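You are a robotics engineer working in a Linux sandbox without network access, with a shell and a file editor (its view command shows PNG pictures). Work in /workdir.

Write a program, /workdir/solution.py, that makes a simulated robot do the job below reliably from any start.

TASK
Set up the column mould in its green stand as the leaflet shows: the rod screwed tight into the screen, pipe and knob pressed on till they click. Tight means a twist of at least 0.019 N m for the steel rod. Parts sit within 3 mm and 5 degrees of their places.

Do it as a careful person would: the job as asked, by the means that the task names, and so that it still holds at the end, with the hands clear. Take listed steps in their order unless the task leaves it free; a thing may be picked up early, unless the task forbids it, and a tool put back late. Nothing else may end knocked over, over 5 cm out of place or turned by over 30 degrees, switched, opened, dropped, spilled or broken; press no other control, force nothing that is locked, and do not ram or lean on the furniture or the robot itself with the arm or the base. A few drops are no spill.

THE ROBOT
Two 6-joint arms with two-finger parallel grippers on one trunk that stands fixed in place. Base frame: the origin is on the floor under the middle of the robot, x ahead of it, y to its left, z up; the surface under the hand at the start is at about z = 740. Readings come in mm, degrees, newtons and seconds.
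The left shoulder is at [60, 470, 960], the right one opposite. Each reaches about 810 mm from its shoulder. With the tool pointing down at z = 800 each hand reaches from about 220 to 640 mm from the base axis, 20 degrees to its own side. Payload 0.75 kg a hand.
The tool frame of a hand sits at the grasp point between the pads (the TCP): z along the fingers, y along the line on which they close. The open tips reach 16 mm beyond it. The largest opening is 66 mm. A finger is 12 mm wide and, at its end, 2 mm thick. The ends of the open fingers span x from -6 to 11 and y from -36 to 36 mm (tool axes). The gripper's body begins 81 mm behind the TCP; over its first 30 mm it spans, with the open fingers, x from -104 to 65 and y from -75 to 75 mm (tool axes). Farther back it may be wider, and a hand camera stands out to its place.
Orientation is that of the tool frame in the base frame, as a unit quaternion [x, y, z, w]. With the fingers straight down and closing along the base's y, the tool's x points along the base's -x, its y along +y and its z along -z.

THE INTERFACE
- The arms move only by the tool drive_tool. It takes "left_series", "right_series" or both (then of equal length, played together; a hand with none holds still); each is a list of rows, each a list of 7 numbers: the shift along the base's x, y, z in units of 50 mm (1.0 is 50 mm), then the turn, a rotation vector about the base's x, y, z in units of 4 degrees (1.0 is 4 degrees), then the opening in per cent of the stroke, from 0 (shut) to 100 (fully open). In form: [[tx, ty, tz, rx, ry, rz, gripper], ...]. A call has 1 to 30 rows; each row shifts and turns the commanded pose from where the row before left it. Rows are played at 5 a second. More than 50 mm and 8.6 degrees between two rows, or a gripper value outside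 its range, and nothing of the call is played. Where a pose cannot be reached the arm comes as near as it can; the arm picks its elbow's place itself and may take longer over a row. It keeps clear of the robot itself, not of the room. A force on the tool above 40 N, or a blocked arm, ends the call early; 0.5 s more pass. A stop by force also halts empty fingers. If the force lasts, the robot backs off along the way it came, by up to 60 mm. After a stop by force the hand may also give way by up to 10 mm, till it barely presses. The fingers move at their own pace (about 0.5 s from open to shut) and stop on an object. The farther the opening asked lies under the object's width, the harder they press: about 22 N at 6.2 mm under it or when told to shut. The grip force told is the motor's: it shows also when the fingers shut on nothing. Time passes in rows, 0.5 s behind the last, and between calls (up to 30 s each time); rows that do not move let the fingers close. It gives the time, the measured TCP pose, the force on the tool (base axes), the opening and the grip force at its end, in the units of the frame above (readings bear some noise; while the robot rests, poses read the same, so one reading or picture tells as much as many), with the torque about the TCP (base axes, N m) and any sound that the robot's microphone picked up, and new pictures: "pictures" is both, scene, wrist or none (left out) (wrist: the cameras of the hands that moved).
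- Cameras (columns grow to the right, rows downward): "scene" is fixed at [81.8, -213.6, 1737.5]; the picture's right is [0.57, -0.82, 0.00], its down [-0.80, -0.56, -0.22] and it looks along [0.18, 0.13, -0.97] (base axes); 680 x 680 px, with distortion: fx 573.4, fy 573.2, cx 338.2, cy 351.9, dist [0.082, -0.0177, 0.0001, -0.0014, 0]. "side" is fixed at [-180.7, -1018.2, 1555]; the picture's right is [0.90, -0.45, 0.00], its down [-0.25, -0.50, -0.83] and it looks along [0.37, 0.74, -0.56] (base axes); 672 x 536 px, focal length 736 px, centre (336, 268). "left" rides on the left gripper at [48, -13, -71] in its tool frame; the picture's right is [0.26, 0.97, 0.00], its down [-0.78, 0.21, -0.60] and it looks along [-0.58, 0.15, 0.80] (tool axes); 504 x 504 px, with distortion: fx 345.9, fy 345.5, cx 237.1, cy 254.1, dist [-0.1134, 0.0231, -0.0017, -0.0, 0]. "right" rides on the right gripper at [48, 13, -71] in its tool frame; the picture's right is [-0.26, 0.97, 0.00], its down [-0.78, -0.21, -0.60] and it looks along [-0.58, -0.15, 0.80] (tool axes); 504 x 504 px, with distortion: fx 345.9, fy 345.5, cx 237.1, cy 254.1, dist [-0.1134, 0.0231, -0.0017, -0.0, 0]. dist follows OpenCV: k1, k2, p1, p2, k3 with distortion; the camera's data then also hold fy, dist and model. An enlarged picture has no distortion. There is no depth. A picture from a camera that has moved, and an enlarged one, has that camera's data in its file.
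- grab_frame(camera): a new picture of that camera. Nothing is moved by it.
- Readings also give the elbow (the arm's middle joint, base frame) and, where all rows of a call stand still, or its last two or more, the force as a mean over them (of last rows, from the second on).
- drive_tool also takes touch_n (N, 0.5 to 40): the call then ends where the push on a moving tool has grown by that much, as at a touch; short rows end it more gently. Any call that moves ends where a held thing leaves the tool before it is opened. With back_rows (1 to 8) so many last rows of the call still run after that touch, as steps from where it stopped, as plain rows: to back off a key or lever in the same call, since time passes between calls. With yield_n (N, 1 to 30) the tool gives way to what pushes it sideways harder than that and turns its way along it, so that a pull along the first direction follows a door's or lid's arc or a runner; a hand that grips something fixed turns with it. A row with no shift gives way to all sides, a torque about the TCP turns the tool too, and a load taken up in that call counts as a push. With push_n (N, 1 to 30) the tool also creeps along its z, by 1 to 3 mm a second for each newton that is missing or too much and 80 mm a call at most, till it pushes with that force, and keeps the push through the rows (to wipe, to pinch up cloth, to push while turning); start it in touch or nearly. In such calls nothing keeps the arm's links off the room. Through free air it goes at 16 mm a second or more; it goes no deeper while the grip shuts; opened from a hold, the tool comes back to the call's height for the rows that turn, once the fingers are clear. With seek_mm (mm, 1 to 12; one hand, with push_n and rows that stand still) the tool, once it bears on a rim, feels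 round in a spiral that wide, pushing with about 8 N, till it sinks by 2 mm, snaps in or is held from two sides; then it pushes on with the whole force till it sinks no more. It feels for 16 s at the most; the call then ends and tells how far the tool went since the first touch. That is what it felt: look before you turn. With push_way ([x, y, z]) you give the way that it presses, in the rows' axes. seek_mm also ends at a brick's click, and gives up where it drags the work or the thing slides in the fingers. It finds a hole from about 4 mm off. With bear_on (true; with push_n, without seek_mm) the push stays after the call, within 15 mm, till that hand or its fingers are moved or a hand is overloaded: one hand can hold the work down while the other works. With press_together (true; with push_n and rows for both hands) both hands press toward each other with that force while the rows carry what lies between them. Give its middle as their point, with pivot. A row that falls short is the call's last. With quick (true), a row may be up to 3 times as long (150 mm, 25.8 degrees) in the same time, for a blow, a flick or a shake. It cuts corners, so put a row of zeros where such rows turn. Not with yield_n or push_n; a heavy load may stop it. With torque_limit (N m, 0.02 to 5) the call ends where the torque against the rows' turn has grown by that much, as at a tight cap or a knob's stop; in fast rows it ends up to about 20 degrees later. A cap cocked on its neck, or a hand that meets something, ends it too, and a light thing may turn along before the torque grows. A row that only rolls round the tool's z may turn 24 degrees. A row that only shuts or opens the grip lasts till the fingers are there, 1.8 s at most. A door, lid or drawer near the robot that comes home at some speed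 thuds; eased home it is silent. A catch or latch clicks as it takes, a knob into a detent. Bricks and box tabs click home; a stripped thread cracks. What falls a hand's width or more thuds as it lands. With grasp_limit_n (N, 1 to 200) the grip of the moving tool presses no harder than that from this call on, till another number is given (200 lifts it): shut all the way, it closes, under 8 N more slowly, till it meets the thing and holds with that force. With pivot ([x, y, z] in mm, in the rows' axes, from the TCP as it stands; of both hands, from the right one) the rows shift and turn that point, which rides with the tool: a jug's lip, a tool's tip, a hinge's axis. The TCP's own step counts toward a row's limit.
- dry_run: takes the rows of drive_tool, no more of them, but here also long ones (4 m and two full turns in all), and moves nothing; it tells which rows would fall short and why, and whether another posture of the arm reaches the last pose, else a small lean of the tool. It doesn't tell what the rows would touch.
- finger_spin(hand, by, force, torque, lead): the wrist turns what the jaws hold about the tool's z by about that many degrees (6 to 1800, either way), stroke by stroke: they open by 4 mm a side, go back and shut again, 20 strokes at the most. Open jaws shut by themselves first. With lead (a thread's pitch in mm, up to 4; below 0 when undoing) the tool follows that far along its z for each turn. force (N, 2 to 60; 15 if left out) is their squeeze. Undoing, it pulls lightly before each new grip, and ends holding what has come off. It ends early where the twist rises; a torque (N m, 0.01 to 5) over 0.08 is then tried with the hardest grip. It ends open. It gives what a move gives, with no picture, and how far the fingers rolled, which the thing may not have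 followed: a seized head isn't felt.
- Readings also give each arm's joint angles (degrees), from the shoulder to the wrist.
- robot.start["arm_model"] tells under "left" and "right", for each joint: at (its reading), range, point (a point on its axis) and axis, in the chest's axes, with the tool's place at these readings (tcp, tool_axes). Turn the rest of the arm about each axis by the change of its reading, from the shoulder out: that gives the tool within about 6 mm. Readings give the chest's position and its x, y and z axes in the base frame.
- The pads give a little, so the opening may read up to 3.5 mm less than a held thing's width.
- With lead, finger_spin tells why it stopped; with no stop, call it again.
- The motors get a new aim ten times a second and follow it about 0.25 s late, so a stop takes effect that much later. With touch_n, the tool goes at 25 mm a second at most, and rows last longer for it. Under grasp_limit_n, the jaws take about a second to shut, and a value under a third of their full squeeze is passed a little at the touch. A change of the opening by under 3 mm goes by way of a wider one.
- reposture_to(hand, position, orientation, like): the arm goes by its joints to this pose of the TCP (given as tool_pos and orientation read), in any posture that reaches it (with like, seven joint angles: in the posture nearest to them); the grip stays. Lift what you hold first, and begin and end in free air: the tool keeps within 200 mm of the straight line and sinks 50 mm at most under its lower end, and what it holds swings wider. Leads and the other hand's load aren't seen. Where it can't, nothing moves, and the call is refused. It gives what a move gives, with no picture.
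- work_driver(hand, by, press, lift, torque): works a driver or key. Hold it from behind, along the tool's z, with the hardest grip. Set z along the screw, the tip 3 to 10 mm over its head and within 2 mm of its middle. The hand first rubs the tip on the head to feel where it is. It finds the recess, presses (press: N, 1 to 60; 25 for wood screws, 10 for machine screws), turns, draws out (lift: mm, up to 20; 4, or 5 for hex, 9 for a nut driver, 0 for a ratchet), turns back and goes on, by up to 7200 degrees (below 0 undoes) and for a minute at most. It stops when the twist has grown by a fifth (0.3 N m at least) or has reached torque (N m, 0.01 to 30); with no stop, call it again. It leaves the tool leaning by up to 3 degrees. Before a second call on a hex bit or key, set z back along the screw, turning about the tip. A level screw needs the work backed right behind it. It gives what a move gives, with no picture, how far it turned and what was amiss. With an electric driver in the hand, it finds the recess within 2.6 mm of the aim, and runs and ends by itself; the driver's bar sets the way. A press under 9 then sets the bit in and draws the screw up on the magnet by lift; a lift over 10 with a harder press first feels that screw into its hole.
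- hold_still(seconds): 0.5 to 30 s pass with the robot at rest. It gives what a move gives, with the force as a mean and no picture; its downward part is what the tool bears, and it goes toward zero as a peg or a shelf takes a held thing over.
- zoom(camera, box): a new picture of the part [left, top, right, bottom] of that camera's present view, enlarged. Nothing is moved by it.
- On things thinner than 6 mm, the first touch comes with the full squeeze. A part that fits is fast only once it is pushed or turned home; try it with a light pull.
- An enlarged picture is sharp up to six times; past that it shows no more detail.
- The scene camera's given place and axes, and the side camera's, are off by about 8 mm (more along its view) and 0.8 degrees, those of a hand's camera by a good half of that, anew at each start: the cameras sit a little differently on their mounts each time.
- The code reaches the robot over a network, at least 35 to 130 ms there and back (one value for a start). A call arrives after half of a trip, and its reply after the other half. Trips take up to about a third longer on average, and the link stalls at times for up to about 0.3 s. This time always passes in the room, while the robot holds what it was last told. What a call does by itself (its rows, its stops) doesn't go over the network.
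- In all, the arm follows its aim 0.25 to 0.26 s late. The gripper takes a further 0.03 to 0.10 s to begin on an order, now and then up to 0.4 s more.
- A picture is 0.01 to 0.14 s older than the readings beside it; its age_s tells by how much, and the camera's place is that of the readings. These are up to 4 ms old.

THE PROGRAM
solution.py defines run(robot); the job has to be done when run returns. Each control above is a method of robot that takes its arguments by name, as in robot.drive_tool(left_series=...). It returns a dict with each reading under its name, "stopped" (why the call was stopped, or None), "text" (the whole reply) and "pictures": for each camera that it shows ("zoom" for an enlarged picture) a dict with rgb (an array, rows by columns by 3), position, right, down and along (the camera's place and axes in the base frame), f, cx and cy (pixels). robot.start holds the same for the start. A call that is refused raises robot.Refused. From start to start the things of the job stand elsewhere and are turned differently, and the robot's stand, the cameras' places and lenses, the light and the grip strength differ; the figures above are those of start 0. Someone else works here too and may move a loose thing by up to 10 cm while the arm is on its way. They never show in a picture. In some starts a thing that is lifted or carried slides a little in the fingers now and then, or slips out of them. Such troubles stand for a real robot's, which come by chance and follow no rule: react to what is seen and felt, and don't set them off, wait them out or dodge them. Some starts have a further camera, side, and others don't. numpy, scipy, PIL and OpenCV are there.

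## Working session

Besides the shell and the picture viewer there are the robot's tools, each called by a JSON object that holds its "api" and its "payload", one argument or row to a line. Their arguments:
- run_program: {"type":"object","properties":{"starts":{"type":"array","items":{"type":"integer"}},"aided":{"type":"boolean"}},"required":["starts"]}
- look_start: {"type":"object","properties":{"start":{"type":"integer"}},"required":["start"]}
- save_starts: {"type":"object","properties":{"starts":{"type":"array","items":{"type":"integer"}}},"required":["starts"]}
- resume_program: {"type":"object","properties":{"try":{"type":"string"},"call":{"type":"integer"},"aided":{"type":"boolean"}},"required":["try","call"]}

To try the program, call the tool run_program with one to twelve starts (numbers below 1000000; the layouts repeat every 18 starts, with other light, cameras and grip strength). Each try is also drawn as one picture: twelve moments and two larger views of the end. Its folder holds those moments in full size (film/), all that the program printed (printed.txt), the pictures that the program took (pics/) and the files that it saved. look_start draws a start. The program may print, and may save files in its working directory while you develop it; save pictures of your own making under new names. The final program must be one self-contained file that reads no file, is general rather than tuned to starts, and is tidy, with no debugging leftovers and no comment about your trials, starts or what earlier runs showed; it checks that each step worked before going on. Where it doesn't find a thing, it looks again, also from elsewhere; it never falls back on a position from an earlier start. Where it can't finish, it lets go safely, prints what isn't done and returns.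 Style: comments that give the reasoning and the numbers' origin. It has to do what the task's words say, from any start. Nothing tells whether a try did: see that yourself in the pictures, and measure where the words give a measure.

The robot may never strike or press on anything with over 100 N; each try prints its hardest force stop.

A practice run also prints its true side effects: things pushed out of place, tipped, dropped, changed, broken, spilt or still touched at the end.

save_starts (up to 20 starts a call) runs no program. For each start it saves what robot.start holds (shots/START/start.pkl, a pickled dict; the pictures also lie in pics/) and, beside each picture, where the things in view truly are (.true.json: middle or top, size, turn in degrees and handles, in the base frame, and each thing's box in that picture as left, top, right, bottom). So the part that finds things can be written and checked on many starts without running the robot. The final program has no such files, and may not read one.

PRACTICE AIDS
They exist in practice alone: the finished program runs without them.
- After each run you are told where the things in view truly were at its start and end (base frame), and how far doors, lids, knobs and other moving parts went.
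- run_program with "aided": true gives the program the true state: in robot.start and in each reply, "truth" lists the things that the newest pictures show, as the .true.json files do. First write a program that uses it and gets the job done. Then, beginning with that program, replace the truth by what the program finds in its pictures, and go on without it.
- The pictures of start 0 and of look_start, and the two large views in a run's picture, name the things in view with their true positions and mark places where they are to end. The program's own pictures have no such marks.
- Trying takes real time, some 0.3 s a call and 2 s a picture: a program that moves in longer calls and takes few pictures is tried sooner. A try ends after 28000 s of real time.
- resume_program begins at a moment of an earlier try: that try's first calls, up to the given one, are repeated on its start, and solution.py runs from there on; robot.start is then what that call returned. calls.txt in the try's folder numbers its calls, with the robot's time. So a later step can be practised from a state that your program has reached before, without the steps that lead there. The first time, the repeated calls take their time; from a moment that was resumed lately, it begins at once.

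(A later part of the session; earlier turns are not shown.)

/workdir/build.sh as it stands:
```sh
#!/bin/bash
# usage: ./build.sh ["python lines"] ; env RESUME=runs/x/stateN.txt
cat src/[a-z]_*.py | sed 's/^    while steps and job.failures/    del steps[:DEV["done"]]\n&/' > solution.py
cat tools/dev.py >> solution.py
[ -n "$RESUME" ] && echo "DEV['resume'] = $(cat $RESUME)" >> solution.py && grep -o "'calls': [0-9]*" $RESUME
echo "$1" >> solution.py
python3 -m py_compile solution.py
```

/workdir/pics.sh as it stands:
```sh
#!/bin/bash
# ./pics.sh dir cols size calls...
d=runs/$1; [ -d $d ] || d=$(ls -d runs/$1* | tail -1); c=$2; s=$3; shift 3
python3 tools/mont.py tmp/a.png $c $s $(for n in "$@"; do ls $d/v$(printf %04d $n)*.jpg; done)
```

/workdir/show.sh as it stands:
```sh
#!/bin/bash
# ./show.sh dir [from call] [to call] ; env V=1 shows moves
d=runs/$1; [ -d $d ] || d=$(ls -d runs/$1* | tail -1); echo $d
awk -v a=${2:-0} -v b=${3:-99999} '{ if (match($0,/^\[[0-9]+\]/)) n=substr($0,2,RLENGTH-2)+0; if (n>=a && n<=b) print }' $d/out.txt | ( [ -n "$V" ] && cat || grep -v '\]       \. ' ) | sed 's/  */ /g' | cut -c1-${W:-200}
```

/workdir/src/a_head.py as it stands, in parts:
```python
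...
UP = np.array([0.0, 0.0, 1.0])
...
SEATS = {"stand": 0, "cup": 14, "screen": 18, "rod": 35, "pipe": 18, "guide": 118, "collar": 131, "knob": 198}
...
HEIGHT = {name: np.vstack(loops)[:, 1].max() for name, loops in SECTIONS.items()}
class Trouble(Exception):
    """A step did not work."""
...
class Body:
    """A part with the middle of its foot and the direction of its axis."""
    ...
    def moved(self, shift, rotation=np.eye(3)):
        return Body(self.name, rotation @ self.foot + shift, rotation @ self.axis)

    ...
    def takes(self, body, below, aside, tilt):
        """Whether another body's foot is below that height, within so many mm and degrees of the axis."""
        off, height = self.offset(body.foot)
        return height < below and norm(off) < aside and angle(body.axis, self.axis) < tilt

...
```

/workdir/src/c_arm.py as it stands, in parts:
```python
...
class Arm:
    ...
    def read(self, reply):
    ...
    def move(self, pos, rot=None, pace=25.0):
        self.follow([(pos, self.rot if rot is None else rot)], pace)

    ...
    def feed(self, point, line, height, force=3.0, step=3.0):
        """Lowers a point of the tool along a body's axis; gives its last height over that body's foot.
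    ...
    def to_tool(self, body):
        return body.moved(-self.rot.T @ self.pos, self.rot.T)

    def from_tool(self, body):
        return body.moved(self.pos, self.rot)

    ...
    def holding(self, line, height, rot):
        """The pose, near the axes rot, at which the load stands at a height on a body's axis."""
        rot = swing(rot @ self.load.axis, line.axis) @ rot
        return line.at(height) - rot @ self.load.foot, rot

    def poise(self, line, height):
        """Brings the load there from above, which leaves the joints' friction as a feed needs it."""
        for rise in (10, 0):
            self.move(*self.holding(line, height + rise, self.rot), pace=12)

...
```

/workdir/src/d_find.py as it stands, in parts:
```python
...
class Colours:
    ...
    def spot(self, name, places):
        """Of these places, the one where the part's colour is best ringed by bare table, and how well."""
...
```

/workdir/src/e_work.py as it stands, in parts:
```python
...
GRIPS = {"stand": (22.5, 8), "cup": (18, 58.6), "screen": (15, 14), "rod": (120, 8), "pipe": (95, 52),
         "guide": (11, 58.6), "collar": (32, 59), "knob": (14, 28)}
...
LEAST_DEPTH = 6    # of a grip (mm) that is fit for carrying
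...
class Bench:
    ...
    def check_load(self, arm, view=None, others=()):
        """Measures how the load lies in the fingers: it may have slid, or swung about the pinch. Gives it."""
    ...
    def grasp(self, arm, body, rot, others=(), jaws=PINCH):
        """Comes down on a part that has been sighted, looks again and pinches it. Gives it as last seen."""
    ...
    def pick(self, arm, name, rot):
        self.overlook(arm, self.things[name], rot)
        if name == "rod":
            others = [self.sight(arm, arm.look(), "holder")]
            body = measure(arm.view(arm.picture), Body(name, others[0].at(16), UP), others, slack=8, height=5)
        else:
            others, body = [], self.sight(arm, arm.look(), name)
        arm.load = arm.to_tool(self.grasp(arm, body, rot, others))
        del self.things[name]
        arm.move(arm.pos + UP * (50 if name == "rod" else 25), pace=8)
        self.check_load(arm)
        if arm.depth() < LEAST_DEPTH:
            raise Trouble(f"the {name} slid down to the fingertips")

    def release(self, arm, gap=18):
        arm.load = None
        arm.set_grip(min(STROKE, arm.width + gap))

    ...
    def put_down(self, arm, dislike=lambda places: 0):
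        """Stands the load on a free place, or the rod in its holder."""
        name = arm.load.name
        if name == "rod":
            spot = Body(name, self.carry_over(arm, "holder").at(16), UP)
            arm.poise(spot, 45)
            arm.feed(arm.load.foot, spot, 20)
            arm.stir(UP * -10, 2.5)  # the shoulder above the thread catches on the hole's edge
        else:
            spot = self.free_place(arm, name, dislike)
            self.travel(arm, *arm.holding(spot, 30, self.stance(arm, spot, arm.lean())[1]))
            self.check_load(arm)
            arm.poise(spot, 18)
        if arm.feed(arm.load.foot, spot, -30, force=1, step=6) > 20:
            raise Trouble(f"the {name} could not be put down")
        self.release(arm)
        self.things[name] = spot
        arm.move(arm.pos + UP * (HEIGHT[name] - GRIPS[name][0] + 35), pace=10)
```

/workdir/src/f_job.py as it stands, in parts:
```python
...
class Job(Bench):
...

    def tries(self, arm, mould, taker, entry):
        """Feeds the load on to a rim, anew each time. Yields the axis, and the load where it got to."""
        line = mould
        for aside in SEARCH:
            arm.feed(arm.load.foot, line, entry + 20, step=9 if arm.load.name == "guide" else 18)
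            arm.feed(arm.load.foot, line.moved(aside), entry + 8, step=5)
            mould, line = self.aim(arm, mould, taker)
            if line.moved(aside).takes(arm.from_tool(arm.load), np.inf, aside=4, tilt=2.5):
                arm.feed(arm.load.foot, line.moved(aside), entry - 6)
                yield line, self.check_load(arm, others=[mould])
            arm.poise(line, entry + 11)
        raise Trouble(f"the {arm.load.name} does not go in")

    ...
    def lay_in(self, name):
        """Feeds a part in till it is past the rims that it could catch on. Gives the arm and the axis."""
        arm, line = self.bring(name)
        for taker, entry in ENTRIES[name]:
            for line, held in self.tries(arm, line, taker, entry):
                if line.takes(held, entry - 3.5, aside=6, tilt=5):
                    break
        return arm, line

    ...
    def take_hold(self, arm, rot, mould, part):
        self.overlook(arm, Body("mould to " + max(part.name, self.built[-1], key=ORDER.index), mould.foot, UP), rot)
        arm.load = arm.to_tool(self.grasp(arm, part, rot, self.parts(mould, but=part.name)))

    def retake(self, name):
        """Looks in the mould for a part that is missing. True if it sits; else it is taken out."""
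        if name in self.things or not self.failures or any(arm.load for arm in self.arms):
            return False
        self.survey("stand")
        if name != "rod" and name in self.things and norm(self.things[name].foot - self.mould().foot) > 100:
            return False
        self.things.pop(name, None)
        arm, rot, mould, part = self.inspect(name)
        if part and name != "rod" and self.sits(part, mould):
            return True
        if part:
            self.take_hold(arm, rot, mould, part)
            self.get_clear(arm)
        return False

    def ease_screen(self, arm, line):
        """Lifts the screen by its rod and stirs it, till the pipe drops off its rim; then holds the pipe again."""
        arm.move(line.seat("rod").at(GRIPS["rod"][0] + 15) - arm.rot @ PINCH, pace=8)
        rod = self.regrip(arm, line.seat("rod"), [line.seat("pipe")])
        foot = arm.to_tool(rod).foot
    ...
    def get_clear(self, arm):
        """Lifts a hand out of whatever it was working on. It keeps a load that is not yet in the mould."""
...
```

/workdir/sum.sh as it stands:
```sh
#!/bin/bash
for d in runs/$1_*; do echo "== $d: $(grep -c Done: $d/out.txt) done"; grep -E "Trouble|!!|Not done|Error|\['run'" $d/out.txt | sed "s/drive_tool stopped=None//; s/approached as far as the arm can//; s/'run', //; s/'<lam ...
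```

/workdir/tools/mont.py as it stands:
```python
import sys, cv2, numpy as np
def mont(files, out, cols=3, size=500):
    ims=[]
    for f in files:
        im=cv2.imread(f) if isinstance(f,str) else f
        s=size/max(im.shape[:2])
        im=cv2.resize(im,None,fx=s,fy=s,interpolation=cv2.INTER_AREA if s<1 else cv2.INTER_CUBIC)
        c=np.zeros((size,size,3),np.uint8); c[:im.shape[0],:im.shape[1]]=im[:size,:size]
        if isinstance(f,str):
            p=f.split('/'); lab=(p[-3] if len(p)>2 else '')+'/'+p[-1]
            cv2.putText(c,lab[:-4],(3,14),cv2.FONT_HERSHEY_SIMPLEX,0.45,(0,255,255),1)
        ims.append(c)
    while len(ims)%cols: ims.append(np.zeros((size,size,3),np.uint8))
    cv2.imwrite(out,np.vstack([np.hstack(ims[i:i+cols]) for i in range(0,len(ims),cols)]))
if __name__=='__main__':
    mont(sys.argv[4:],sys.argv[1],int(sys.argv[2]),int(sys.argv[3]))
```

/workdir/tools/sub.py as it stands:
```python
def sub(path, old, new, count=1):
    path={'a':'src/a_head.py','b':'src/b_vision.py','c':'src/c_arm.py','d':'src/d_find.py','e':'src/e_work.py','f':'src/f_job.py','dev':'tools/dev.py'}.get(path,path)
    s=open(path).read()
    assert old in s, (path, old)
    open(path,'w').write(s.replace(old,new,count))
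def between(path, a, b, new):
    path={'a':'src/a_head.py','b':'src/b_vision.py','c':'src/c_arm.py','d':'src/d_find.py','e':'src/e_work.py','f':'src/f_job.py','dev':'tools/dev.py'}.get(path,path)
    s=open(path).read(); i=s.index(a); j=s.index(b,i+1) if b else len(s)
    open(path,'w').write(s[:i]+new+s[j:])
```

```bash
cd /workdir && V=1 W=200 ./show.sh 047_start46 410 425; V=1 W=200 ./show.sh 047_start48 384 395; V=1 W=200 ./show.sh 047_start50 64 76; grep -n "" runs/047_start48/calls.txt | sed -n '385,392p' | cut -c1-400
```

```text
runs/047_start46
[410] . n pipe miss [-0.9 -0.3] h 103.6 push -1.6 F [0.5 1. 5.7] w 65.8 | pipe [302.0, -187.0] z740.0 t0 y-146.0
[411] . n pipe miss [-0.3 -0.5] h 98.4 push -1.2 F [1.1 1.9 6.4] w 65.8 | pipe [302.0, -187.0] z740.0 t0 y-146.0
[412] . n pipe miss [ 0.1 -0.4] h 95.5 push -1.4 F [2.2 0.6 6.1] w 65.8 | pipe [302.0, -187.0] z740.0 t0 y-146.0
[412] feed pipe to 95: 95.5 n 6 miss [ 0.1 -0.4] push -1.4 | pipe [302.0, -187.0] z740.0 t0 y-146.0
[413] grip right 0 -> 51.0
[414] . move right [ 301.6 -187.8 872. ] err [ 0.3 -0.1 0.6] 0.3 F [ 6.7 4.2 -6.6]
[415] fit pipe [ 302.2 -183.1 771.8] tilt [-0.7 -0.6] q 0.77 n 197 moved [1.2 1.3 6.1] | pipe [304.0, -186.0] z747.0 t1 y-141.0
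[415] fit pipe [ 302.5 -182.8 747.7] tilt [-0.7 -0.6] q 1.00 n 234 moved [ 1.5 1.6 -8. ] | pipe [304.0, -186.0] z747.0 t1 y-141.0
[415] load pipe pinch [ 0.9 -0.1 -0.5] h 113.3 axis [-29.4 0.7] w 49.9
[415] Trouble with the pipe in the cup: the pipe slid down to the fingertips (t=578.8)
[415] ['run', '<lambda>', 'put_in', 'lay_in', 'bring', 'fetch', 'pick']
[416] . move right [ 301.3 -187.1 898.5] err [-0.3 0.7 -1.5] 0.5 F [ 0.6 1.7 -9.2]
[417] !! drive_tool stopped=stopped in row 6 (right hand): the held thing left the tool; the commanded pose is now the measured one ['stopped in row 6 (right hand): the held thing left the tool; the c
[417] Trouble with the pipe in the cup: stopped in row 6 (right hand): the held thing left the tool; the commanded pose is now the measured one (t=585.3)
[417] ['run', 'recover', 'put_down', 'travel', 'follow', 'drive']
[418] . move right [ 342. -174.5 892. ] err [-0.5 -0.2 -0.3] 0.2 F [ 6.2 5.3 -0.3]
[419] grip right 9 -> 8.2
[420] . move right [ 339.7 -174.3 900.4] err [-2.3 0.4 0.4] 0.6 F [ 0. 1.6 -9. ]
[421] . move right [ 340.3 -174.2 901. ] err [0.6 0.1 0.6] 0.2 F [ 6.4 4.8 -2.8]
[422] . move right [ 330.3 -321.8 974.8] err [0.5 0.4 4.6] 0.9 F [ 2.6 1.3 -7.7]
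[423] . move right [ 321.3 -469.7 1037.6] err [ 1.4 0.4 -2.4] 0.6 F [-9.4 1.5 -5.5]
[424] . move right [ 319.7 -471.5 1041.7] err [-0.2 -1.4 1.7] 0.4 F [ 6.6 -1.3 -1.2]
[425] survey stand bias [ 9.2 -5.3] {'holder': [-13, -3], 'stand': [-5, 2], 'guide': [-13, -4], 'collar': [-4, -6], 'knob': [-10, 0], 'pipe': [-7, -1]}
runs/047_start48
[384] . n pipe miss [ 0.9 -0.4] h 99.9 push 0.4 F [0.4 2.7 5.3] w 65.7 | pipe [284.0, 84.0] z740.0 t0 y70.0
[385] . n pipe miss [ 0.3 -0.6] h 95.2 push 0.5 F [1.2 2.2 5.4] w 65.7 | pipe [284.0, 84.0] z740.0 t0 y70.0
[385] feed pipe to 95: 95.2 n 7 miss [ 0.3 -0.6] push 0.5 | pipe [284.0, 84.0] z740.0 t0 y70.0
[386] grip right 0 -> 50.6
[387] . move right [280.1 84.8 869.4] err [-0.4 0.1 -2.8] 0.3 F [ 2.4 4.9 -6.8]
[388] fit pipe [280.7 86.8 762.2] tilt [1.2 0.1] q 0.67 n 223 moved [-0.6 0. -1.5] | pipe [284.0, 83.0] z740.0 t1 y76.0
[388] fit pipe [280.2 86.7 741.8] tilt [1.2 0.1] q 0.99 n 227 moved [ -1. -0. -11.9] | pipe [284.0, 83.0] z740.0 t1 y76.0
[388] load pipe pinch [ 0.4 0. -0.2] h 116.6 axis [-31.2 -0.1] w 49.9
[388] Trouble with the pipe in the cup: the pipe slid down to the fingertips (t=545.8)
[388] ['run', '<lambda>', 'put_in', 'lay_in', 'bring', 'fetch', 'pick']
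[389] . move right [279.6 83.7 892.5] err [-0.5 -1.1 -7.5] 0.8 F [ 1.2 4.7 -8. ]
[390] !! drive_tool stopped=stopped in row 5 (right hand): the held thing left the tool; the commanded pose is now the measured one ['heard: thud', 'stopped in row 5 (right hand): the held thing left 
[390] Trouble with the pipe in the cup: stopped in row 5 (right hand): the held thing left the tool; the commanded pose is now the measured one (t=557.3)
[390] ['run', 'recover', 'put_down', 'travel', 'follow', 'drive']
[391] . move right [297.8 72.5 968.3] err [-0.1 0.1 0.1] 0.1 F [-3.2 -8. -1.3]
[392] grip right 9 -> 10.1
[393] . move right [278. 18.7 977.8] err [0.1 0.7 2.3] 0.3 F [ 6.2 17.6 1.6]
[394] . move right [ 238.2 -146.4 1003. ] err [-1.6 0.4 6.1] 0.5 F [ 5.6 11.9 0.8]
[395] . move right [ 255.2 -308.6 1021.5] err [-1.4 0.8 3.2] 0.5 F [7.4 8. 1.7]
runs/047_start50
[64] . n cup miss [1.7 2.9] h 23.6 push -0.5 F [3.9 1.7 6. ] w 66.0 | cup [297.0, -164.0] z740.0 t0 y-8.0
[65] . n cup miss [1.7 1.1] h 22.4 push -0.4 F [2.4 3.9 6.1] w 66.0 | cup [297.0, -164.0] z740.0 t0 y-8.0
[66] . n cup miss [ 1.1 -0. ] h 19.2 push -0.2 F [3. 3.1 6.3] w 66.0 | cup [297.0, -164.0] z740.0 t0 y-8.0
[67] . n cup miss [0.1 0.5] h 17.7 push -0.8 F [3.3 2.3 5.6] w 66.0 | cup [297.0, -164.0] z740.0 t0 y-8.0
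[67] feed cup to 18: 17.7 n 7 miss [0.1 0.5] push -0.8 | cup [297.0, -164.0] z740.0 t0 y-8.0
[68] grip right 0 -> 58.0
[69] . move right [ 296.1 -162. 791.1] err [-1. -1.1 -2.7] 0.5 F [ -1.4 -1.9 -10.4]
[70] fit cup [ 295.9 -163.5 762.4] tilt [0.2 0.4] q 1.00 n 145 moved [-0. -0.1 -0. ] | cup [297.0, -165.0] z762.0 t0 y-8.0
[70] load cup pinch [-0.4 -0. 0.1] h 17.3 axis [-10.6 -0.5] w 58.0
[70] viewpoint [0. 0. 0.] yaw -0 doubt 0.13
[71] !! drive_tool stopped=stopped in row 3 (right hand): the held thing left the tool; the commanded pose is now the measured one ['stopped in row 3 (right hand): the held thing left the tool; the co
[71] Trouble with the cup in the stand: stopped in row 3 (right hand): the held thing left the tool; the commanded pose is now the measured one (t=117.4)
[71] ['run', '<lambda>', 'put_in', 'lay_in', 'bring', 'carry_over', 'travel', 'follow', 'drive']
[72] . move right [ 296.4 -162. 828.7] err [0. 0.1 0. ] 0.0 F [-1.4 -1.9 -1.9]
[73] grip right 9 -> 9.9
[74] . move right [ 295.7 -163. 870.7] err [-0.8 -1. -3.1] 0.6 F [-1.1 -1.6 -9.3]
[75] . move right [ 298.6 -185. 884.3] err [1. 1.6 0.6] 0.6 F [ 8.4 10.1 -5.3]
[76] . move right [ 308.1 -327.7 961.1] err [-0.7 0.7 -0.8] 0.8 F [ 7.7 4.2 -4.5]
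385:385 542.5 s drive_tool
386:386 544.1 s drive_tool
387:387 545.8 s drive_tool
388:388 545.9 s zoom
389:389 550.2 s drive_tool
390:390 557.3 s drive_tool
391:391 558.2 s drive_tool
392:392 559.6 s drive_tool
```

```bash
cd /workdir && mkdir -p old/v8 && cp src/*.py old/v8/ && cat > /tmp/e.py <<'EOF'
exec(open('tools/sub.py').read())
sub('e', '''        arm.load = arm.to_tool(self.grasp(arm, body, rot, others))
        del self.things[name]
        arm.move(arm.pos + UP * (50 if name == "rod" else 25), pace=8)
        self.check_load(arm)
        if arm.depth() < LEAST_DEPTH:
            raise Trouble(f"the {name} slid down to the fingertips")
''', '''        body = self.grasp(arm, body, rot, others)
        arm.load = arm.to_tool(body)
        del self.things[name]
        arm.move(arm.pos + UP * (50 if name == "rod" else 25), pace=8)
        self.check_load(arm)
        if arm.depth() < LEAST_DEPTH:
            self.set_down(arm, body)
            raise Trouble(f"the {name} slid down to the fingertips")
''')
sub('e', '''            arm.poise(spot, 18)
        if arm.feed(arm.load.foot, spot, -30, force=1, step=6) > 20:
            raise Trouble(f"the {name} could not be put down")
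        self.release(arm)
        self.things[name] = spot
        arm.move(arm.pos + UP * (HEIGHT[name] - GRIPS[name][0] + 35), pace=10)
''', '''            arm.poise(spot, 18)
        self.set_down(arm, spot)

    def set_down(self, arm, spot):
        """Lowers the load on to a spot right under it, and lets go."""
        if arm.feed(arm.load.foot, spot, -30, force=1, step=6) > 20:
            raise Trouble(f"the {spot.name} could not be put down")
        self.release(arm)
        self.things[spot.name] = spot
        arm.move(arm.pos + UP * (HEIGHT[spot.name] - GRIPS[spot.name][0] + 35), pace=10)
''')
sub('f', '''    def tries(self, arm, mould, taker, entry):
        """Feeds the load on to a rim, anew each time. Yields the axis, and the load where it got to."""
''', '''    def tries(self, arm, mould, taker, entry, depth=6):
        """Feeds the load that far past a rim, anew each time. Yields the axis, and the load where it got to."""
''')
sub('f', "line.moved(aside), entry - 6)", "line.moved(aside), entry - depth)")
sub('f', '''            for line, held in self.tries(arm, line, taker, entry):
                if line.takes(held, entry - 3.5, aside=6, tilt=5):
''', '''            # A hand that stalls on a rim is read up to 3 mm too low, so the test goes as deep as the part allows.
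            depth = np.clip(0.6 * (entry - SEATS[name]), 6, 13)
            for line, held in self.tries(arm, line, taker, entry, depth):
                if line.takes(held, entry - 0.58 * depth, aside=6, tilt=5):
''')
sub('f', '''            self.take_hold(arm, rot, mould, part)
            self.get_clear(arm)
        return False
''', '''            self.take_hold(arm, rot, mould, part)
            line = Body(name, arm.from_tool(arm.load).foot, UP)
            for rise in (1, 20):  # a cocked part is wedged till it is set straight
                arm.move(*arm.holding(line, rise, arm.rot), pace=5)
            self.check_load(arm)
            self.get_clear(arm)
        return False
''')
EOF
python3 /tmp/e.py && ./build.sh "DEV['max_troubles']=8"
```

```text
(no output)
```

{"api": "run_program", "payload": {
  "starts": [39,48,51,52,53,54,55,56,57,58,59,60],
  "aided": true
}}

```text
start 39: the program ran to its end; ended at 899 s after 688 calls; force stops 0; side effects: none; picture: runs/048_start39/film.png
truly, at the start (base frame, mm): iron stand middle [419.0, 3.0, 752.0], turned -86.0 degrees; end cup middle [277.0, 58.0, 753.0], turned -159.0 degrees; flower screen middle [443.0, -141.0, 751.0], turned -19.0 degrees; rod guide middle [392.0, -310.0, 750.0], turned 89.0 degrees; pouring collar middle [303.0, 180.0, 760.0], turned -100.0 degrees; steel rod middle [539.0, -170.0, 843.0], turned -100.0 degrees; mould pipe middle [436.0, 149.0, 795.0], turned -25.0 degrees; pull knob middle [258.0, -81.0, 751.0], turned 78.0 degrees; rod holder middle [539.0, -170.0, 764.0], turned -100.0 degrees
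truly, at the end (base frame, mm): iron stand middle [300.0, -73.0, 752.0], turned -81.0 degrees; end cup middle [299.0, -73.0, 767.0], turned 152.0 degrees; flower screen middle [300.0, -73.0, 769.0], turned 127.0 degrees; rod guide middle [299.0, -73.0, 869.0], turned 123.0 degrees; pouring collar middle [299.0, -72.0, 891.0], turned -52.0 degrees; steel rod middle [300.0, -73.0, 863.0], turned -177.0 degrees; mould pipe middle [299.0, -73.0, 813.0], turned -27.0 degrees; pull knob middle [300.0, -73.0, 949.0], turned 76.0 degrees
done 14 troubles 0 calls 688 t 898.6 cpu 129

start 48: the program ran to its end; ended at 841 s after 649 calls; force stops 0; side effects: none; picture: runs/048_start48/film.png
truly, at the start (base frame, mm): iron stand middle [500.0, -54.0, 752.0], turned -90.0 degrees; end cup middle [491.0, 249.0, 753.0], turned 0.0 degrees; flower screen middle [439.0, 109.0, 751.0], turned -139.0 degrees; rod guide middle [398.0, -315.0, 750.0], turned 126.0 degrees; pouring collar middle [546.0, 82.0, 760.0], turned -47.0 degrees; steel rod middle [489.0, -197.0, 843.0], turned -91.0 degrees; mould pipe middle [284.0, 84.0, 795.0], turned 70.0 degrees; pull knob middle [336.0, -155.0, 751.0], turned -111.0 degrees; rod holder middle [489.0, -197.0, 764.0], turned -91.0 degrees
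truly, at the end (base frame, mm): iron stand middle [310.0, -53.0, 752.0], turned -88.0 degrees; end cup middle [310.0, -52.0, 767.0], turned -46.0 degrees; flower screen middle [311.0, -51.0, 769.0], turned 116.0 degrees; rod guide middle [311.0, -51.0, 869.0], turned 162.0 degrees; pouring collar middle [310.0, -51.0, 891.0], turned -74.0 degrees; steel rod middle [311.0, -51.0, 863.0], turned -7.0 degrees; mould pipe middle [310.0, -52.0, 813.0], turned 72.0 degrees; pull knob middle [311.0, -51.0, 949.0], turned -162.0 degrees; rod holder middle [489.0, -197.0, 764.0], turned -91.0 degrees
done 14 troubles 0 calls 649 t 840.5 cpu 117

start 51: the program ran to its end; ended at 932 s after 674 calls; force stops 0; side effects: none; picture: runs/048_start51/film.png
truly, at the start (base frame, mm): iron stand middle [364.0, -25.0, 752.0], turned -90.0 degrees; end cup middle [326.0, 93.0, 753.0], turned 173.0 degrees; flower screen middle [326.0, -186.0, 751.0], turned 174.0 degrees; rod guide middle [331.0, -308.0, 750.0], turned 101.0 degrees; pouring collar middle [440.0, 206.0, 760.0], turned 81.0 degrees; steel rod middle [418.0, -165.0, 843.0], turned -90.0 degrees; mould pipe middle [273.0, 345.0, 795.0], turned -169.0 degrees; pull knob middle [509.0, -87.0, 751.0], turned -145.0 degrees; rod holder middle [418.0, -165.0, 764.0], turned -90.0 degrees; column mould leaflet middle [691.0, 96.0, 873.0], turned -81.0 degrees
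truly, at the end (base frame, mm): iron stand middle [276.0, -46.0, 752.0], turned -79.0 degrees; end cup middle [277.0, -46.0, 767.0], turned 167.0 degrees; flower screen middle [277.0, -46.0, 769.0], turned 56.0 degrees; rod guide middle [277.0, -45.0, 869.0], turned 134.0 degrees; pouring collar middle [277.0, -46.0, 891.0], turned 94.0 degrees; steel rod middle [277.0, -46.0, 863.0], turned -97.0 degrees; mould pipe middle [277.0, -46.0, 813.0], turned -163.0 degrees; pull knob middle [277.0, -46.0, 949.0], turned -107.0 degrees; rod holder middle [417.0, -165.0, 764.0], turned -90.0 degrees
done 14 troubles 0 calls 674 t 931.6 cpu 143

start 52: the program ran to its end; ended at 821 s after 654 calls; force stops 0; side effects: none; picture: runs/048_start52/film.png
truly, at the start (base frame, mm): iron stand middle [359.0, -23.0, 752.0], turned -81.0 degrees; end cup middle [270.0, 114.0, 753.0], turned 130.0 degrees; flower screen middle [391.0, 122.0, 751.0], turned -98.0 degrees; rod guide middle [395.0, -340.0, 750.0], turned 106.0 degrees; pouring collar middle [352.0, 241.0, 760.0], turned 177.0 degrees; steel rod middle [410.0, -169.0, 843.0], turned -85.0 degrees; mould pipe middle [471.0, 111.0, 795.0], turned -31.0 degrees; pull knob middle [484.0, -38.0, 751.0], turned -9.0 degrees; rod holder middle [410.0, -169.0, 764.0], turned -85.0 degrees
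truly, at the end (base frame, mm): iron stand middle [280.0, -54.0, 752.0], turned -78.0 degrees; end cup middle [280.0, -55.0, 767.0], turned -165.0 degrees; flower screen middle [281.0, -56.0, 769.0], turned 25.0 degrees; rod guide middle [280.0, -55.0, 869.0], turned 147.0 degrees; pouring collar middle [280.0, -55.0, 891.0], turned -149.0 degrees; steel rod middle [281.0, -56.0, 863.0], turned -96.0 degrees; mould pipe middle [280.0, -55.0, 813.0], turned -45.0 degrees; pull knob middle [281.0, -56.0, 949.0], turned 7.0 degrees; rod holder middle [409.0, -169.0, 764.0], turned -85.0 degrees
done 14 troubles 0 calls 654 t 821.0 cpu 118

start 53: the program ran to its end; ended at 866 s after 688 calls; force stops 0; side effects: none; picture: runs/048_start53/film.png
truly, at the start (base frame, mm): iron stand middle [315.0, 84.0, 752.0], turned 169.0 degrees; end cup middle [477.0, 123.0, 753.0], turned -93.0 degrees; flower screen middle [421.0, -293.0, 751.0], turned 38.0 degrees; rod guide middle [376.0, -117.0, 750.0], turned -28.0 degrees; pouring collar middle [510.0, -56.0, 760.0], turned 146.0 degrees; steel rod middle [537.0, -230.0, 843.0], turned -64.0 degrees; mould pipe middle [398.0, 277.0, 795.0], turned 142.0 degrees; pull knob middle [254.0, -93.0, 751.0], turned -148.0 degrees; rod holder middle [537.0, -230.0, 764.0], turned -64.0 degrees
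truly, at the end (base frame, mm): iron stand middle [305.0, -21.0, 752.0], turned 169.0 degrees; end cup middle [306.0, -22.0, 767.0], turned -129.0 degrees; flower screen middle [307.0, -22.0, 769.0], turned 89.0 degrees; rod guide middle [306.0, -22.0, 869.0], turned -75.0 degrees; pouring collar middle [306.0, -22.0, 891.0], turned 163.0 degrees; steel rod middle [307.0, -22.0, 863.0], turned 129.0 degrees; mould pipe middle [306.0, -22.0, 813.0], turned 160.0 degrees; pull knob middle [307.0, -22.0, 949.0], turned 150.0 degrees; rod holder middle [535.0, -230.0, 764.0], turned -64.0 degrees
done 14 troubles 0 calls 688 t 866.3 cpu 112

start 54: the program ran to its end; ended at 956 s after 734 calls; force stops 0; side effects: none; picture: runs/048_start54/film.png
truly, at the start (base frame, mm): iron stand middle [402.0, -37.0, 752.0], turned 5.0 degrees; end cup middle [474.0, 163.0, 753.0], turned 149.0 degrees; flower screen middle [324.0, -408.0, 751.0], turned -115.0 degrees; rod guide middle [285.0, -298.0, 750.0], turned -140.0 degrees; pouring collar middle [241.0, 115.0, 760.0], turned -49.0 degrees; steel rod middle [398.0, -278.0, 843.0], turned -90.0 degrees; mould pipe middle [253.0, -13.0, 795.0], turned -131.0 degrees; pull knob middle [402.0, -410.0, 751.0], turned -21.0 degrees; rod holder middle [398.0, -278.0, 764.0], turned -90.0 degrees; column mould leaflet middle [644.0, -205.0, 873.0], turned -100.0 degrees
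truly, at the end (base frame, mm): iron stand middle [284.0, -61.0, 752.0], turned 5.0 degrees; end cup middle [285.0, -60.0, 767.0], turned 103.0 degrees; flower screen middle [285.0, -61.0, 769.0], turned -99.0 degrees; rod guide middle [285.0, -61.0, 869.0], turned -115.0 degrees; pouring collar middle [285.0, -61.0, 891.0], turned 20.0 degrees; steel rod middle [285.0, -61.0, 863.0], turned 54.0 degrees; mould pipe middle [285.0, -60.0, 813.0], turned -163.0 degrees; pull knob middle [285.0, -61.0, 949.0], turned 17.0 degrees; rod holder middle [398.0, -279.0, 764.0], turned -90.0 degrees
done 14 troubles 0 calls 734 t 956.4 cpu 161

start 55: the program ran to its end; ended at 962 s after 707 calls; force stops 0; side effects: none; picture: runs/048_start55/film.png
truly, at the start (base frame, mm): iron stand middle [478.0, -4.0, 752.0], turned 169.0 degrees; end cup middle [258.0, 116.0, 753.0], turned -80.0 degrees; flower screen middle [454.0, 143.0, 751.0], turned 154.0 degrees; rod guide middle [282.0, -155.0, 750.0], turned 98.0 degrees; pouring collar middle [324.0, -20.0, 760.0], turned 128.0 degrees; steel rod middle [402.0, -166.0, 843.0], turned -64.0 degrees; mould pipe middle [519.0, 241.0, 795.0], turned -150.0 degrees; pull knob middle [303.0, -290.0, 751.0], turned -174.0 degrees; rod holder middle [402.0, -166.0, 764.0], turned -64.0 degrees; column mould leaflet middle [692.0, -76.0, 873.0], turned -87.0 degrees
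truly, at the end (base frame, mm): iron stand middle [301.0, -19.0, 752.0], turned 169.0 degrees; end cup middle [300.0, -19.0, 767.0], turned -19.0 degrees; flower screen middle [301.0, -19.0, 769.0], turned 55.0 degrees; rod guide middle [300.0, -20.0, 869.0], turned 137.0 degrees; pouring collar middle [300.0, -19.0, 891.0], turned 133.0 degrees; steel rod middle [301.0, -19.0, 863.0], turned 28.0 degrees; mould pipe middle [300.0, -19.0, 813.0], turned 168.0 degrees; pull knob middle [301.0, -19.0, 949.0], turned -87.0 degrees; rod holder middle [400.0, -167.0, 764.0], turned -64.0 degrees
done 14 troubles 0 calls 707 t 961.5 cpu 169

start 56: the program ran to its end; ended at 911 s after 731 calls; force stops 0; side effects: none; picture: runs/048_start56/film.png
truly, at the start (base frame, mm): iron stand middle [520.0, -86.0, 752.0], turned 2.0 degrees; end cup middle [648.0, 33.0, 753.0], turned 3.0 degrees; flower screen middle [565.0, -431.0, 751.0], turned 160.0 degrees; rod guide middle [388.0, -149.0, 750.0], turned -177.0 degrees; pouring collar middle [462.0, 194.0, 760.0], turned -71.0 degrees; steel rod middle [499.0, -249.0, 843.0], turned -92.0 degrees; mould pipe middle [558.0, 43.0, 795.0], turned -173.0 degrees; pull knob middle [366.0, -328.0, 751.0], turned 117.0 degrees; rod holder middle [499.0, -249.0, 764.0], turned -92.0 degrees
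truly, at the end (base frame, mm): iron stand middle [401.0, -91.0, 752.0], turned 2.0 degrees; end cup middle [401.0, -91.0, 767.0], turned 13.0 degrees; flower screen middle [401.0, -90.0, 769.0], turned 77.0 degrees; rod guide middle [401.0, -91.0, 869.0], turned -158.0 degrees; pouring collar middle [402.0, -91.0, 891.0], turned -154.0 degrees; steel rod middle [401.0, -90.0, 863.0], turned -53.0 degrees; mould pipe middle [401.0, -91.0, 813.0], turned -127.0 degrees; pull knob middle [401.0, -90.0, 949.0], turned -161.0 degrees; rod holder middle [498.0, -249.0, 764.0], turned -92.0 degrees
done 14 troubles 0 calls 731 t 910.6 cpu 117

start 57: the program ran to its end; ended at 948 s after 762 calls; force stops 0; side effects: none; picture: runs/048_start57/film.png
truly, at the start (base frame, mm): iron stand middle [419.0, 3.0, 752.0], turned -86.0 degrees; end cup middle [277.0, 58.0, 753.0], turned -159.0 degrees; flower screen middle [443.0, -141.0, 751.0], turned -19.0 degrees; rod guide middle [392.0, -310.0, 750.0], turned 89.0 degrees; pouring collar middle [303.0, 180.0, 760.0], turned -100.0 degrees; steel rod middle [539.0, -170.0, 843.0], turned -100.0 degrees; mould pipe middle [436.0, 149.0, 795.0], turned -25.0 degrees; pull knob middle [258.0, -81.0, 751.0], turned 78.0 degrees; rod holder middle [539.0, -170.0, 764.0], turned -100.0 degrees
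truly, at the end (base frame, mm): iron stand middle [345.0, -70.0, 752.0], turned -81.0 degrees; end cup middle [346.0, -70.0, 767.0], turned 165.0 degrees; flower screen middle [346.0, -70.0, 769.0], turned 120.0 degrees; rod guide middle [346.0, -69.0, 869.0], turned -157.0 degrees; pouring collar middle [346.0, -69.0, 891.0], turned -51.0 degrees; steel rod middle [346.0, -70.0, 863.0], turned 177.0 degrees; mould pipe middle [346.0, -70.0, 813.0], turned 9.0 degrees; pull knob middle [346.0, -70.0, 949.0], turned 143.0 degrees
done 14 troubles 3 calls 762 t 948.0 cpu 118

start 58: the program ran to its end; ended at 929 s after 706 calls; force stops 0; side effects: none; picture: runs/048_start58/film.png
truly, at the start (base frame, mm): iron stand middle [535.0, 41.0, 752.0], turned 89.0 degrees; end cup middle [368.0, 162.0, 753.0], turned 18.0 degrees; flower screen middle [299.0, -231.0, 751.0], turned -180.0 degrees; rod guide middle [450.0, -97.0, 750.0], turned 51.0 degrees; pouring collar middle [576.0, 176.0, 760.0], turned -44.0 degrees; steel rod middle [561.0, -142.0, 843.0], turned -98.0 degrees; mould pipe middle [478.0, 202.0, 795.0], turned 149.0 degrees; pull knob middle [336.0, 41.0, 751.0], turned -154.0 degrees; rod holder middle [561.0, -142.0, 764.0], turned -98.0 degrees
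truly, at the end (base frame, mm): iron stand middle [370.0, -75.0, 752.0], turned 79.0 degrees; end cup middle [371.0, -74.0, 767.0], turned -64.0 degrees; flower screen middle [371.0, -75.0, 769.0], turned 4.0 degrees; rod guide middle [371.0, -75.0, 869.0], turned 42.0 degrees; pouring collar middle [370.0, -74.0, 891.0], turned -104.0 degrees; steel rod middle [371.0, -75.0, 863.0], turned -107.0 degrees; mould pipe middle [371.0, -74.0, 813.0], turned 73.0 degrees; pull knob middle [371.0, -75.0, 949.0], turned -99.0 degrees
done 14 troubles 0 calls 706 t 928.8 cpu 123

start 59: the program ran to its end; ended at 876 s after 683 calls; force stops 0; side effects: none; picture: runs/048_start59/film.png
truly, at the start (base frame, mm): iron stand middle [457.0, 19.0, 752.0], turned 169.0 degrees; end cup middle [316.0, -73.0, 753.0], turned -75.0 degrees; flower screen middle [417.0, -312.0, 751.0], turned -47.0 degrees; rod guide middle [318.0, -181.0, 750.0], turned 105.0 degrees; pouring collar middle [405.0, 264.0, 760.0], turned 122.0 degrees; steel rod middle [438.0, -178.0, 843.0], turned -124.0 degrees; mould pipe middle [321.0, 83.0, 795.0], turned -156.0 degrees; pull knob middle [614.0, -70.0, 751.0], turned -53.0 degrees; rod holder middle [438.0, -178.0, 764.0], turned -124.0 degrees
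truly, at the end (base frame, mm): iron stand middle [349.0, -36.0, 752.0], turned -175.0 degrees; end cup middle [349.0, -36.0, 767.0], turned -84.0 degrees; flower screen middle [350.0, -36.0, 769.0], turned 71.0 degrees; rod guide middle [349.0, -36.0, 869.0], turned 139.0 degrees; pouring collar middle [350.0, -36.0, 891.0], turned 46.0 degrees; steel rod middle [350.0, -36.0, 863.0], turned 111.0 degrees; mould pipe middle [349.0, -36.0, 813.0], turned -132.0 degrees; pull knob middle [350.0, -36.0, 949.0], turned -33.0 degrees; rod holder middle [438.0, -178.0, 764.0], turned -124.0 degrees
done 14 troubles 0 calls 683 t 875.5 cpu 104

start 60: the program ran to its end; ended at 1010 s after 735 calls; force stops 0; side effects: none; picture: runs/048_start60/film.png
truly, at the start (base frame, mm): iron stand middle [594.0, -55.0, 752.0], turned -89.0 degrees; end cup middle [405.0, -169.0, 753.0], turned -85.0 degrees; flower screen middle [361.0, -268.0, 751.0], turned 102.0 degrees; rod guide middle [411.0, -350.0, 750.0], turned 75.0 degrees; pouring collar middle [458.0, 69.0, 760.0], turned 126.0 degrees; steel rod middle [562.0, -225.0, 843.0], turned -116.0 degrees; mould pipe middle [527.0, 183.0, 795.0], turned -100.0 degrees; pull knob middle [596.0, -375.0, 751.0], turned -19.0 degrees; rod holder middle [562.0, -225.0, 764.0], turned -116.0 degrees
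truly, at the end (base frame, mm): iron stand middle [393.0, -83.0, 752.0], turned -90.0 degrees; end cup middle [393.0, -84.0, 767.0], turned -82.0 degrees; flower screen middle [393.0, -84.0, 769.0], turned -119.0 degrees; rod guide middle [393.0, -84.0, 869.0], turned 106.0 degrees; pouring collar middle [393.0, -84.0, 891.0], turned 25.0 degrees; steel rod middle [393.0, -84.0, 863.0], turned 175.0 degrees; mould pipe middle [393.0, -84.0, 813.0], turned -164.0 degrees; pull knob middle [393.0, -84.0, 949.0], turned 19.0 degrees
done 14 troubles 3 calls 735 t 1010.0 cpu 151
```

```bash
cd /workdir && ./sum.sh 048 | grep -v snap
```

```text
== runs/048_start39: 14 done
== runs/048_start48: 14 done
== runs/048_start51: 14 done
== runs/048_start52: 14 done
== runs/048_start53: 14 done
== runs/048_start54: 14 done
== runs/048_start55: 14 done
== runs/048_start56: 14 done
== runs/048_start57: 14 done
[108] Trouble with the cup in the stand: the stand is not seen near its place (t=157.7)
[108] ['put_in', 'lay_in', 'bring', 'carry_over', 'sight']
[546] Trouble with the guide on the pipe: the guide is not seen where it should be (t=698.6)
[546] ['put_in', 'lay_in', 'bring', 'fetch', 'pick', 'grasp', 'measure']
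[570] !! drive_tool stopped=stopped in row 5 (right hand): the held thing left the tool; the commanded pose is now the measured one ['stopped in row 5 (right hand): the held thing left the t
[570] Trouble with the guide on the pipe: stopped in row 5 (right hand): the held thing left the tool; the commanded pose is now the measured one (t=730.9)
[570] ['put_in', 'lay_in', 'bring', 'fetch', 'pick', 'move', 'follow', 'drive']
== runs/048_start58: 14 done
== runs/048_start59: 14 done
== runs/048_start60: 14 done
[603] Trouble with the collar in the guide: the stand is not seen near its place (t=806.2)
[603] ['put_in', 'lay_in', 'bring', 'carry_over', 'sight']
[606] Trouble with the collar in the guide: the stand is not seen near its place (t=812.6)
[606] ['put_in', 'lay_in', 'bring', 'carry_over', 'sight']
[618] Trouble with the collar in the guide: the stand is not seen near its place (t=834.8)
[618] ['put_in', 'lay_in', 'bring', 'carry_over', 'sight']
```

```bash
cd /workdir && W=200 ./show.sh 048_start57 100 114; W=200 ./show.sh 048_start60 595 668 | grep -v "fit collar"; ./pics.sh 048_start60 3 500 603 606 618
```

```text
runs/048_start57
[102] grip right 0 -> 57.8
[104] fit cup [274.9 57.4 754.5] tilt [0.5 0.9] q 0.99 n 144 moved [-0.2 0.1 -0.1] | cup [277.0, 56.0] z757.0 t1 y-159.0
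[104] load cup pinch [-0.3 0.1 0.1] h 16.2 axis [-19.9 0. ] w 57.8
[104] viewpoint [0. 0. 0.] yaw -0 doubt 0.14
[108] fit cup [333.6 -82. 790.2] tilt [0.6 0.1] q 0.99 n 134 moved [ 0. 0. -0.3] | cup [335.0, -85.0] z791.0 t1 y138.0
[108] load cup pinch [-0.3 0.1 0.1] h 16.5 axis [-19.9 -0. ] w 57.4
[108] fit mould to stand [339.8 -77.8 738.3] tilt [ 0.4 -0.4] q 0.27 n 62 moved [ 5.1 1.4 -1.7] | stand [345.0, -70.0] z740.0 t0 y-81.0
[108] Trouble with the cup in the stand: the stand is not seen near its place (t=157.7)
[108] ['run', '<lambda>', 'put_in', 'lay_in', 'bring', 'carry_over', 'sight']
[109] viewpoint [0. 0. 0.] yaw -315 doubt 0.14
[112] fit cup [336.2 -79.4 787.8] tilt [ 0.2 -1. ] q 0.95 n 135 moved [ 0.1 -0.6 -1.2] | cup [338.0, -81.0] z790.0 t1 y180.0
[112] load cup pinch [-1.2 0.1 0.4] h 17.7 axis [-18.7 0.1] w 56.8
[112] fit mould to stand [343.6 -68.2 737.4] tilt [ 0.2 -0.1] q 0.85 n 53 moved [ 9. 11. -2.6] | stand [345.0, -70.0] z740.0 t0 y-81.0
[113] fit mould to stand [343.9 -67.8 737.9] tilt [ 0.2 -0.3] q 0.96 n 55 moved [0.2 0.4 0.4] | stand [345.0, -70.0] z740.0 t0 y-81.0
[113] skew right [0.5 0.6 0. ]
runs/048_start60
[596] feed collar to 32: 31.1 n 6 miss [-0.8 0.8] push -0.6 | collar [458.0, 69.0] z740.0 t0 y126.0
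[597] grip left 0 -> 56.3
[599] load collar pinch [ 0.5 -0.3 -0.5] h 30.1 axis [-40. -0.1] w 56.3
[599] viewpoint [-68.7 16.6 0.1] yaw 0 doubt 2.65
[603] load collar pinch [ 0.5 -0.2 -0.4] h 30.1 axis [-39.9 -0.1] w 56.3
[603] fit mould to guide [ 398.4 -105.2 748.7] tilt [ 1.3 -0.3] q 0.31 n 157 moved [ -6.5 -10.9 8.7] | stand [393.0, -83.0] z740.0 t0 y-90.0
[603] Trouble with the collar in the guide: the stand is not seen near its place (t=806.2)
[603] ['run', '<lambda>', 'put_in', 'lay_in', 'bring', 'carry_over', 'sight']
[603] viewpoint [-70.7 -1.8 0.1] yaw 15 doubt 2.60
[606] load collar pinch [ 0.5 -0.3 -0.4] h 30.1 axis [-39.9 -0.1] w 56.3
[606] fit mould to guide [ 412.2 -101.7 746.2] tilt [ 0.3 -0.2] q 0.30 n 163 moved [ 7.2 -7.4 6.2] | stand [393.0, -83.0] z740.0 t0 y-90.0
[606] Trouble with the collar in the guide: the stand is not seen near its place (t=812.6)
[606] ['run', '<lambda>', 'put_in', 'lay_in', 'bring', 'carry_over', 'sight']
[612] survey stand bias [-12.5 -16.8] {'holder': [572, -236], 'stand': [12, -11], 'knob': [10, -7]}
[612] viewpoint [-62.1 33.8 0.1] yaw -15 doubt 2.60
[618] load collar pinch [ 0.4 -0.3 -0.4] h 30.1 axis [-40. -0.2] w 56.3
[618] fit mould to guide [427.7 -83.8 741.8] tilt [ 0.2 -1.1] q 0.33 n 131 moved [22.8 10.5 1.8] | stand [393.0, -83.0] z740.0 t0 y-90.0
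[618] Trouble with the collar in the guide: the stand is not seen near its place (t=834.8)
[618] ['run', '<lambda>', 'put_in', 'lay_in', 'bring', 'carry_over', 'sight']
[622] load collar pinch [ 0.3 -0.3 -0.2] h 30.2 axis [-40.1 -0.1] w 56.2
[627] feed collar to -30: 5.7 n 3 miss [-0.5 -1.6] push 8.2 | collar [395.0, 101.0] z738.0 t4 y6.0
[628] grip left 66 -> 66.1
[634] survey collar bias [-12.5 -16.8] {'holder': [572, -235], 'stand': [12, -11], 'knob': [10, -7], 'collar': [5, -11]}
[634] plan collar [401.5 90.2]->[401.5 90.2] left cost 1.1 lean 10 yaw -60
[634] plan collar [401.5 90.2]->[405. -94.3] right cost 2.8 lean 35 yaw -15
[634] plan collar [401.5 90.2]->[401.5 90.2] left cost 1.1 lean 10 yaw -60
[641] skew right [ 2.2 -1.6 -0. ]
[649] feed collar to 32: 31.5 n 5 miss [-0.9 1.1] push -0.6 | collar [396.0, 101.0] z740.0 t0 y8.0
[651] grip right 0 -> 57.1
[653] load collar pinch [-0.6 0.2 0.4] h 31.1 axis [-34.8 0.1] w 57.1
[653] viewpoint [-67.5 -21.2 0.1] yaw 15 doubt 1.70
[658] load collar pinch [-0.6 0.2 0.5] h 31.2 axis [-34.9 0.2] w 57.1
[658] fit mould to guide [392.3 -84.9 733.1] tilt [ 0.7 -1.2] q 0.93 n 117 moved [-12.6 9.4 -6.9] | stand [393.0, -83.0] z740.0 t0 y-90.0
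[659] fit mould to guide [389.5 -86.8 730.6] tilt [ 1.2 -0.8] q 0.94 n 182 moved [-2.9 -1.9 -2.5] | stand [393.0, -83.0] z740.0 t0 y-90.0
[659] skew right [ 1.3 -2.8 0. ]
[666] feed collar to 159: 157.9 n 5 miss [0.3 0.2] push -1.2 | collar [392.0, -87.0] z893.0 t1 y25.0
```

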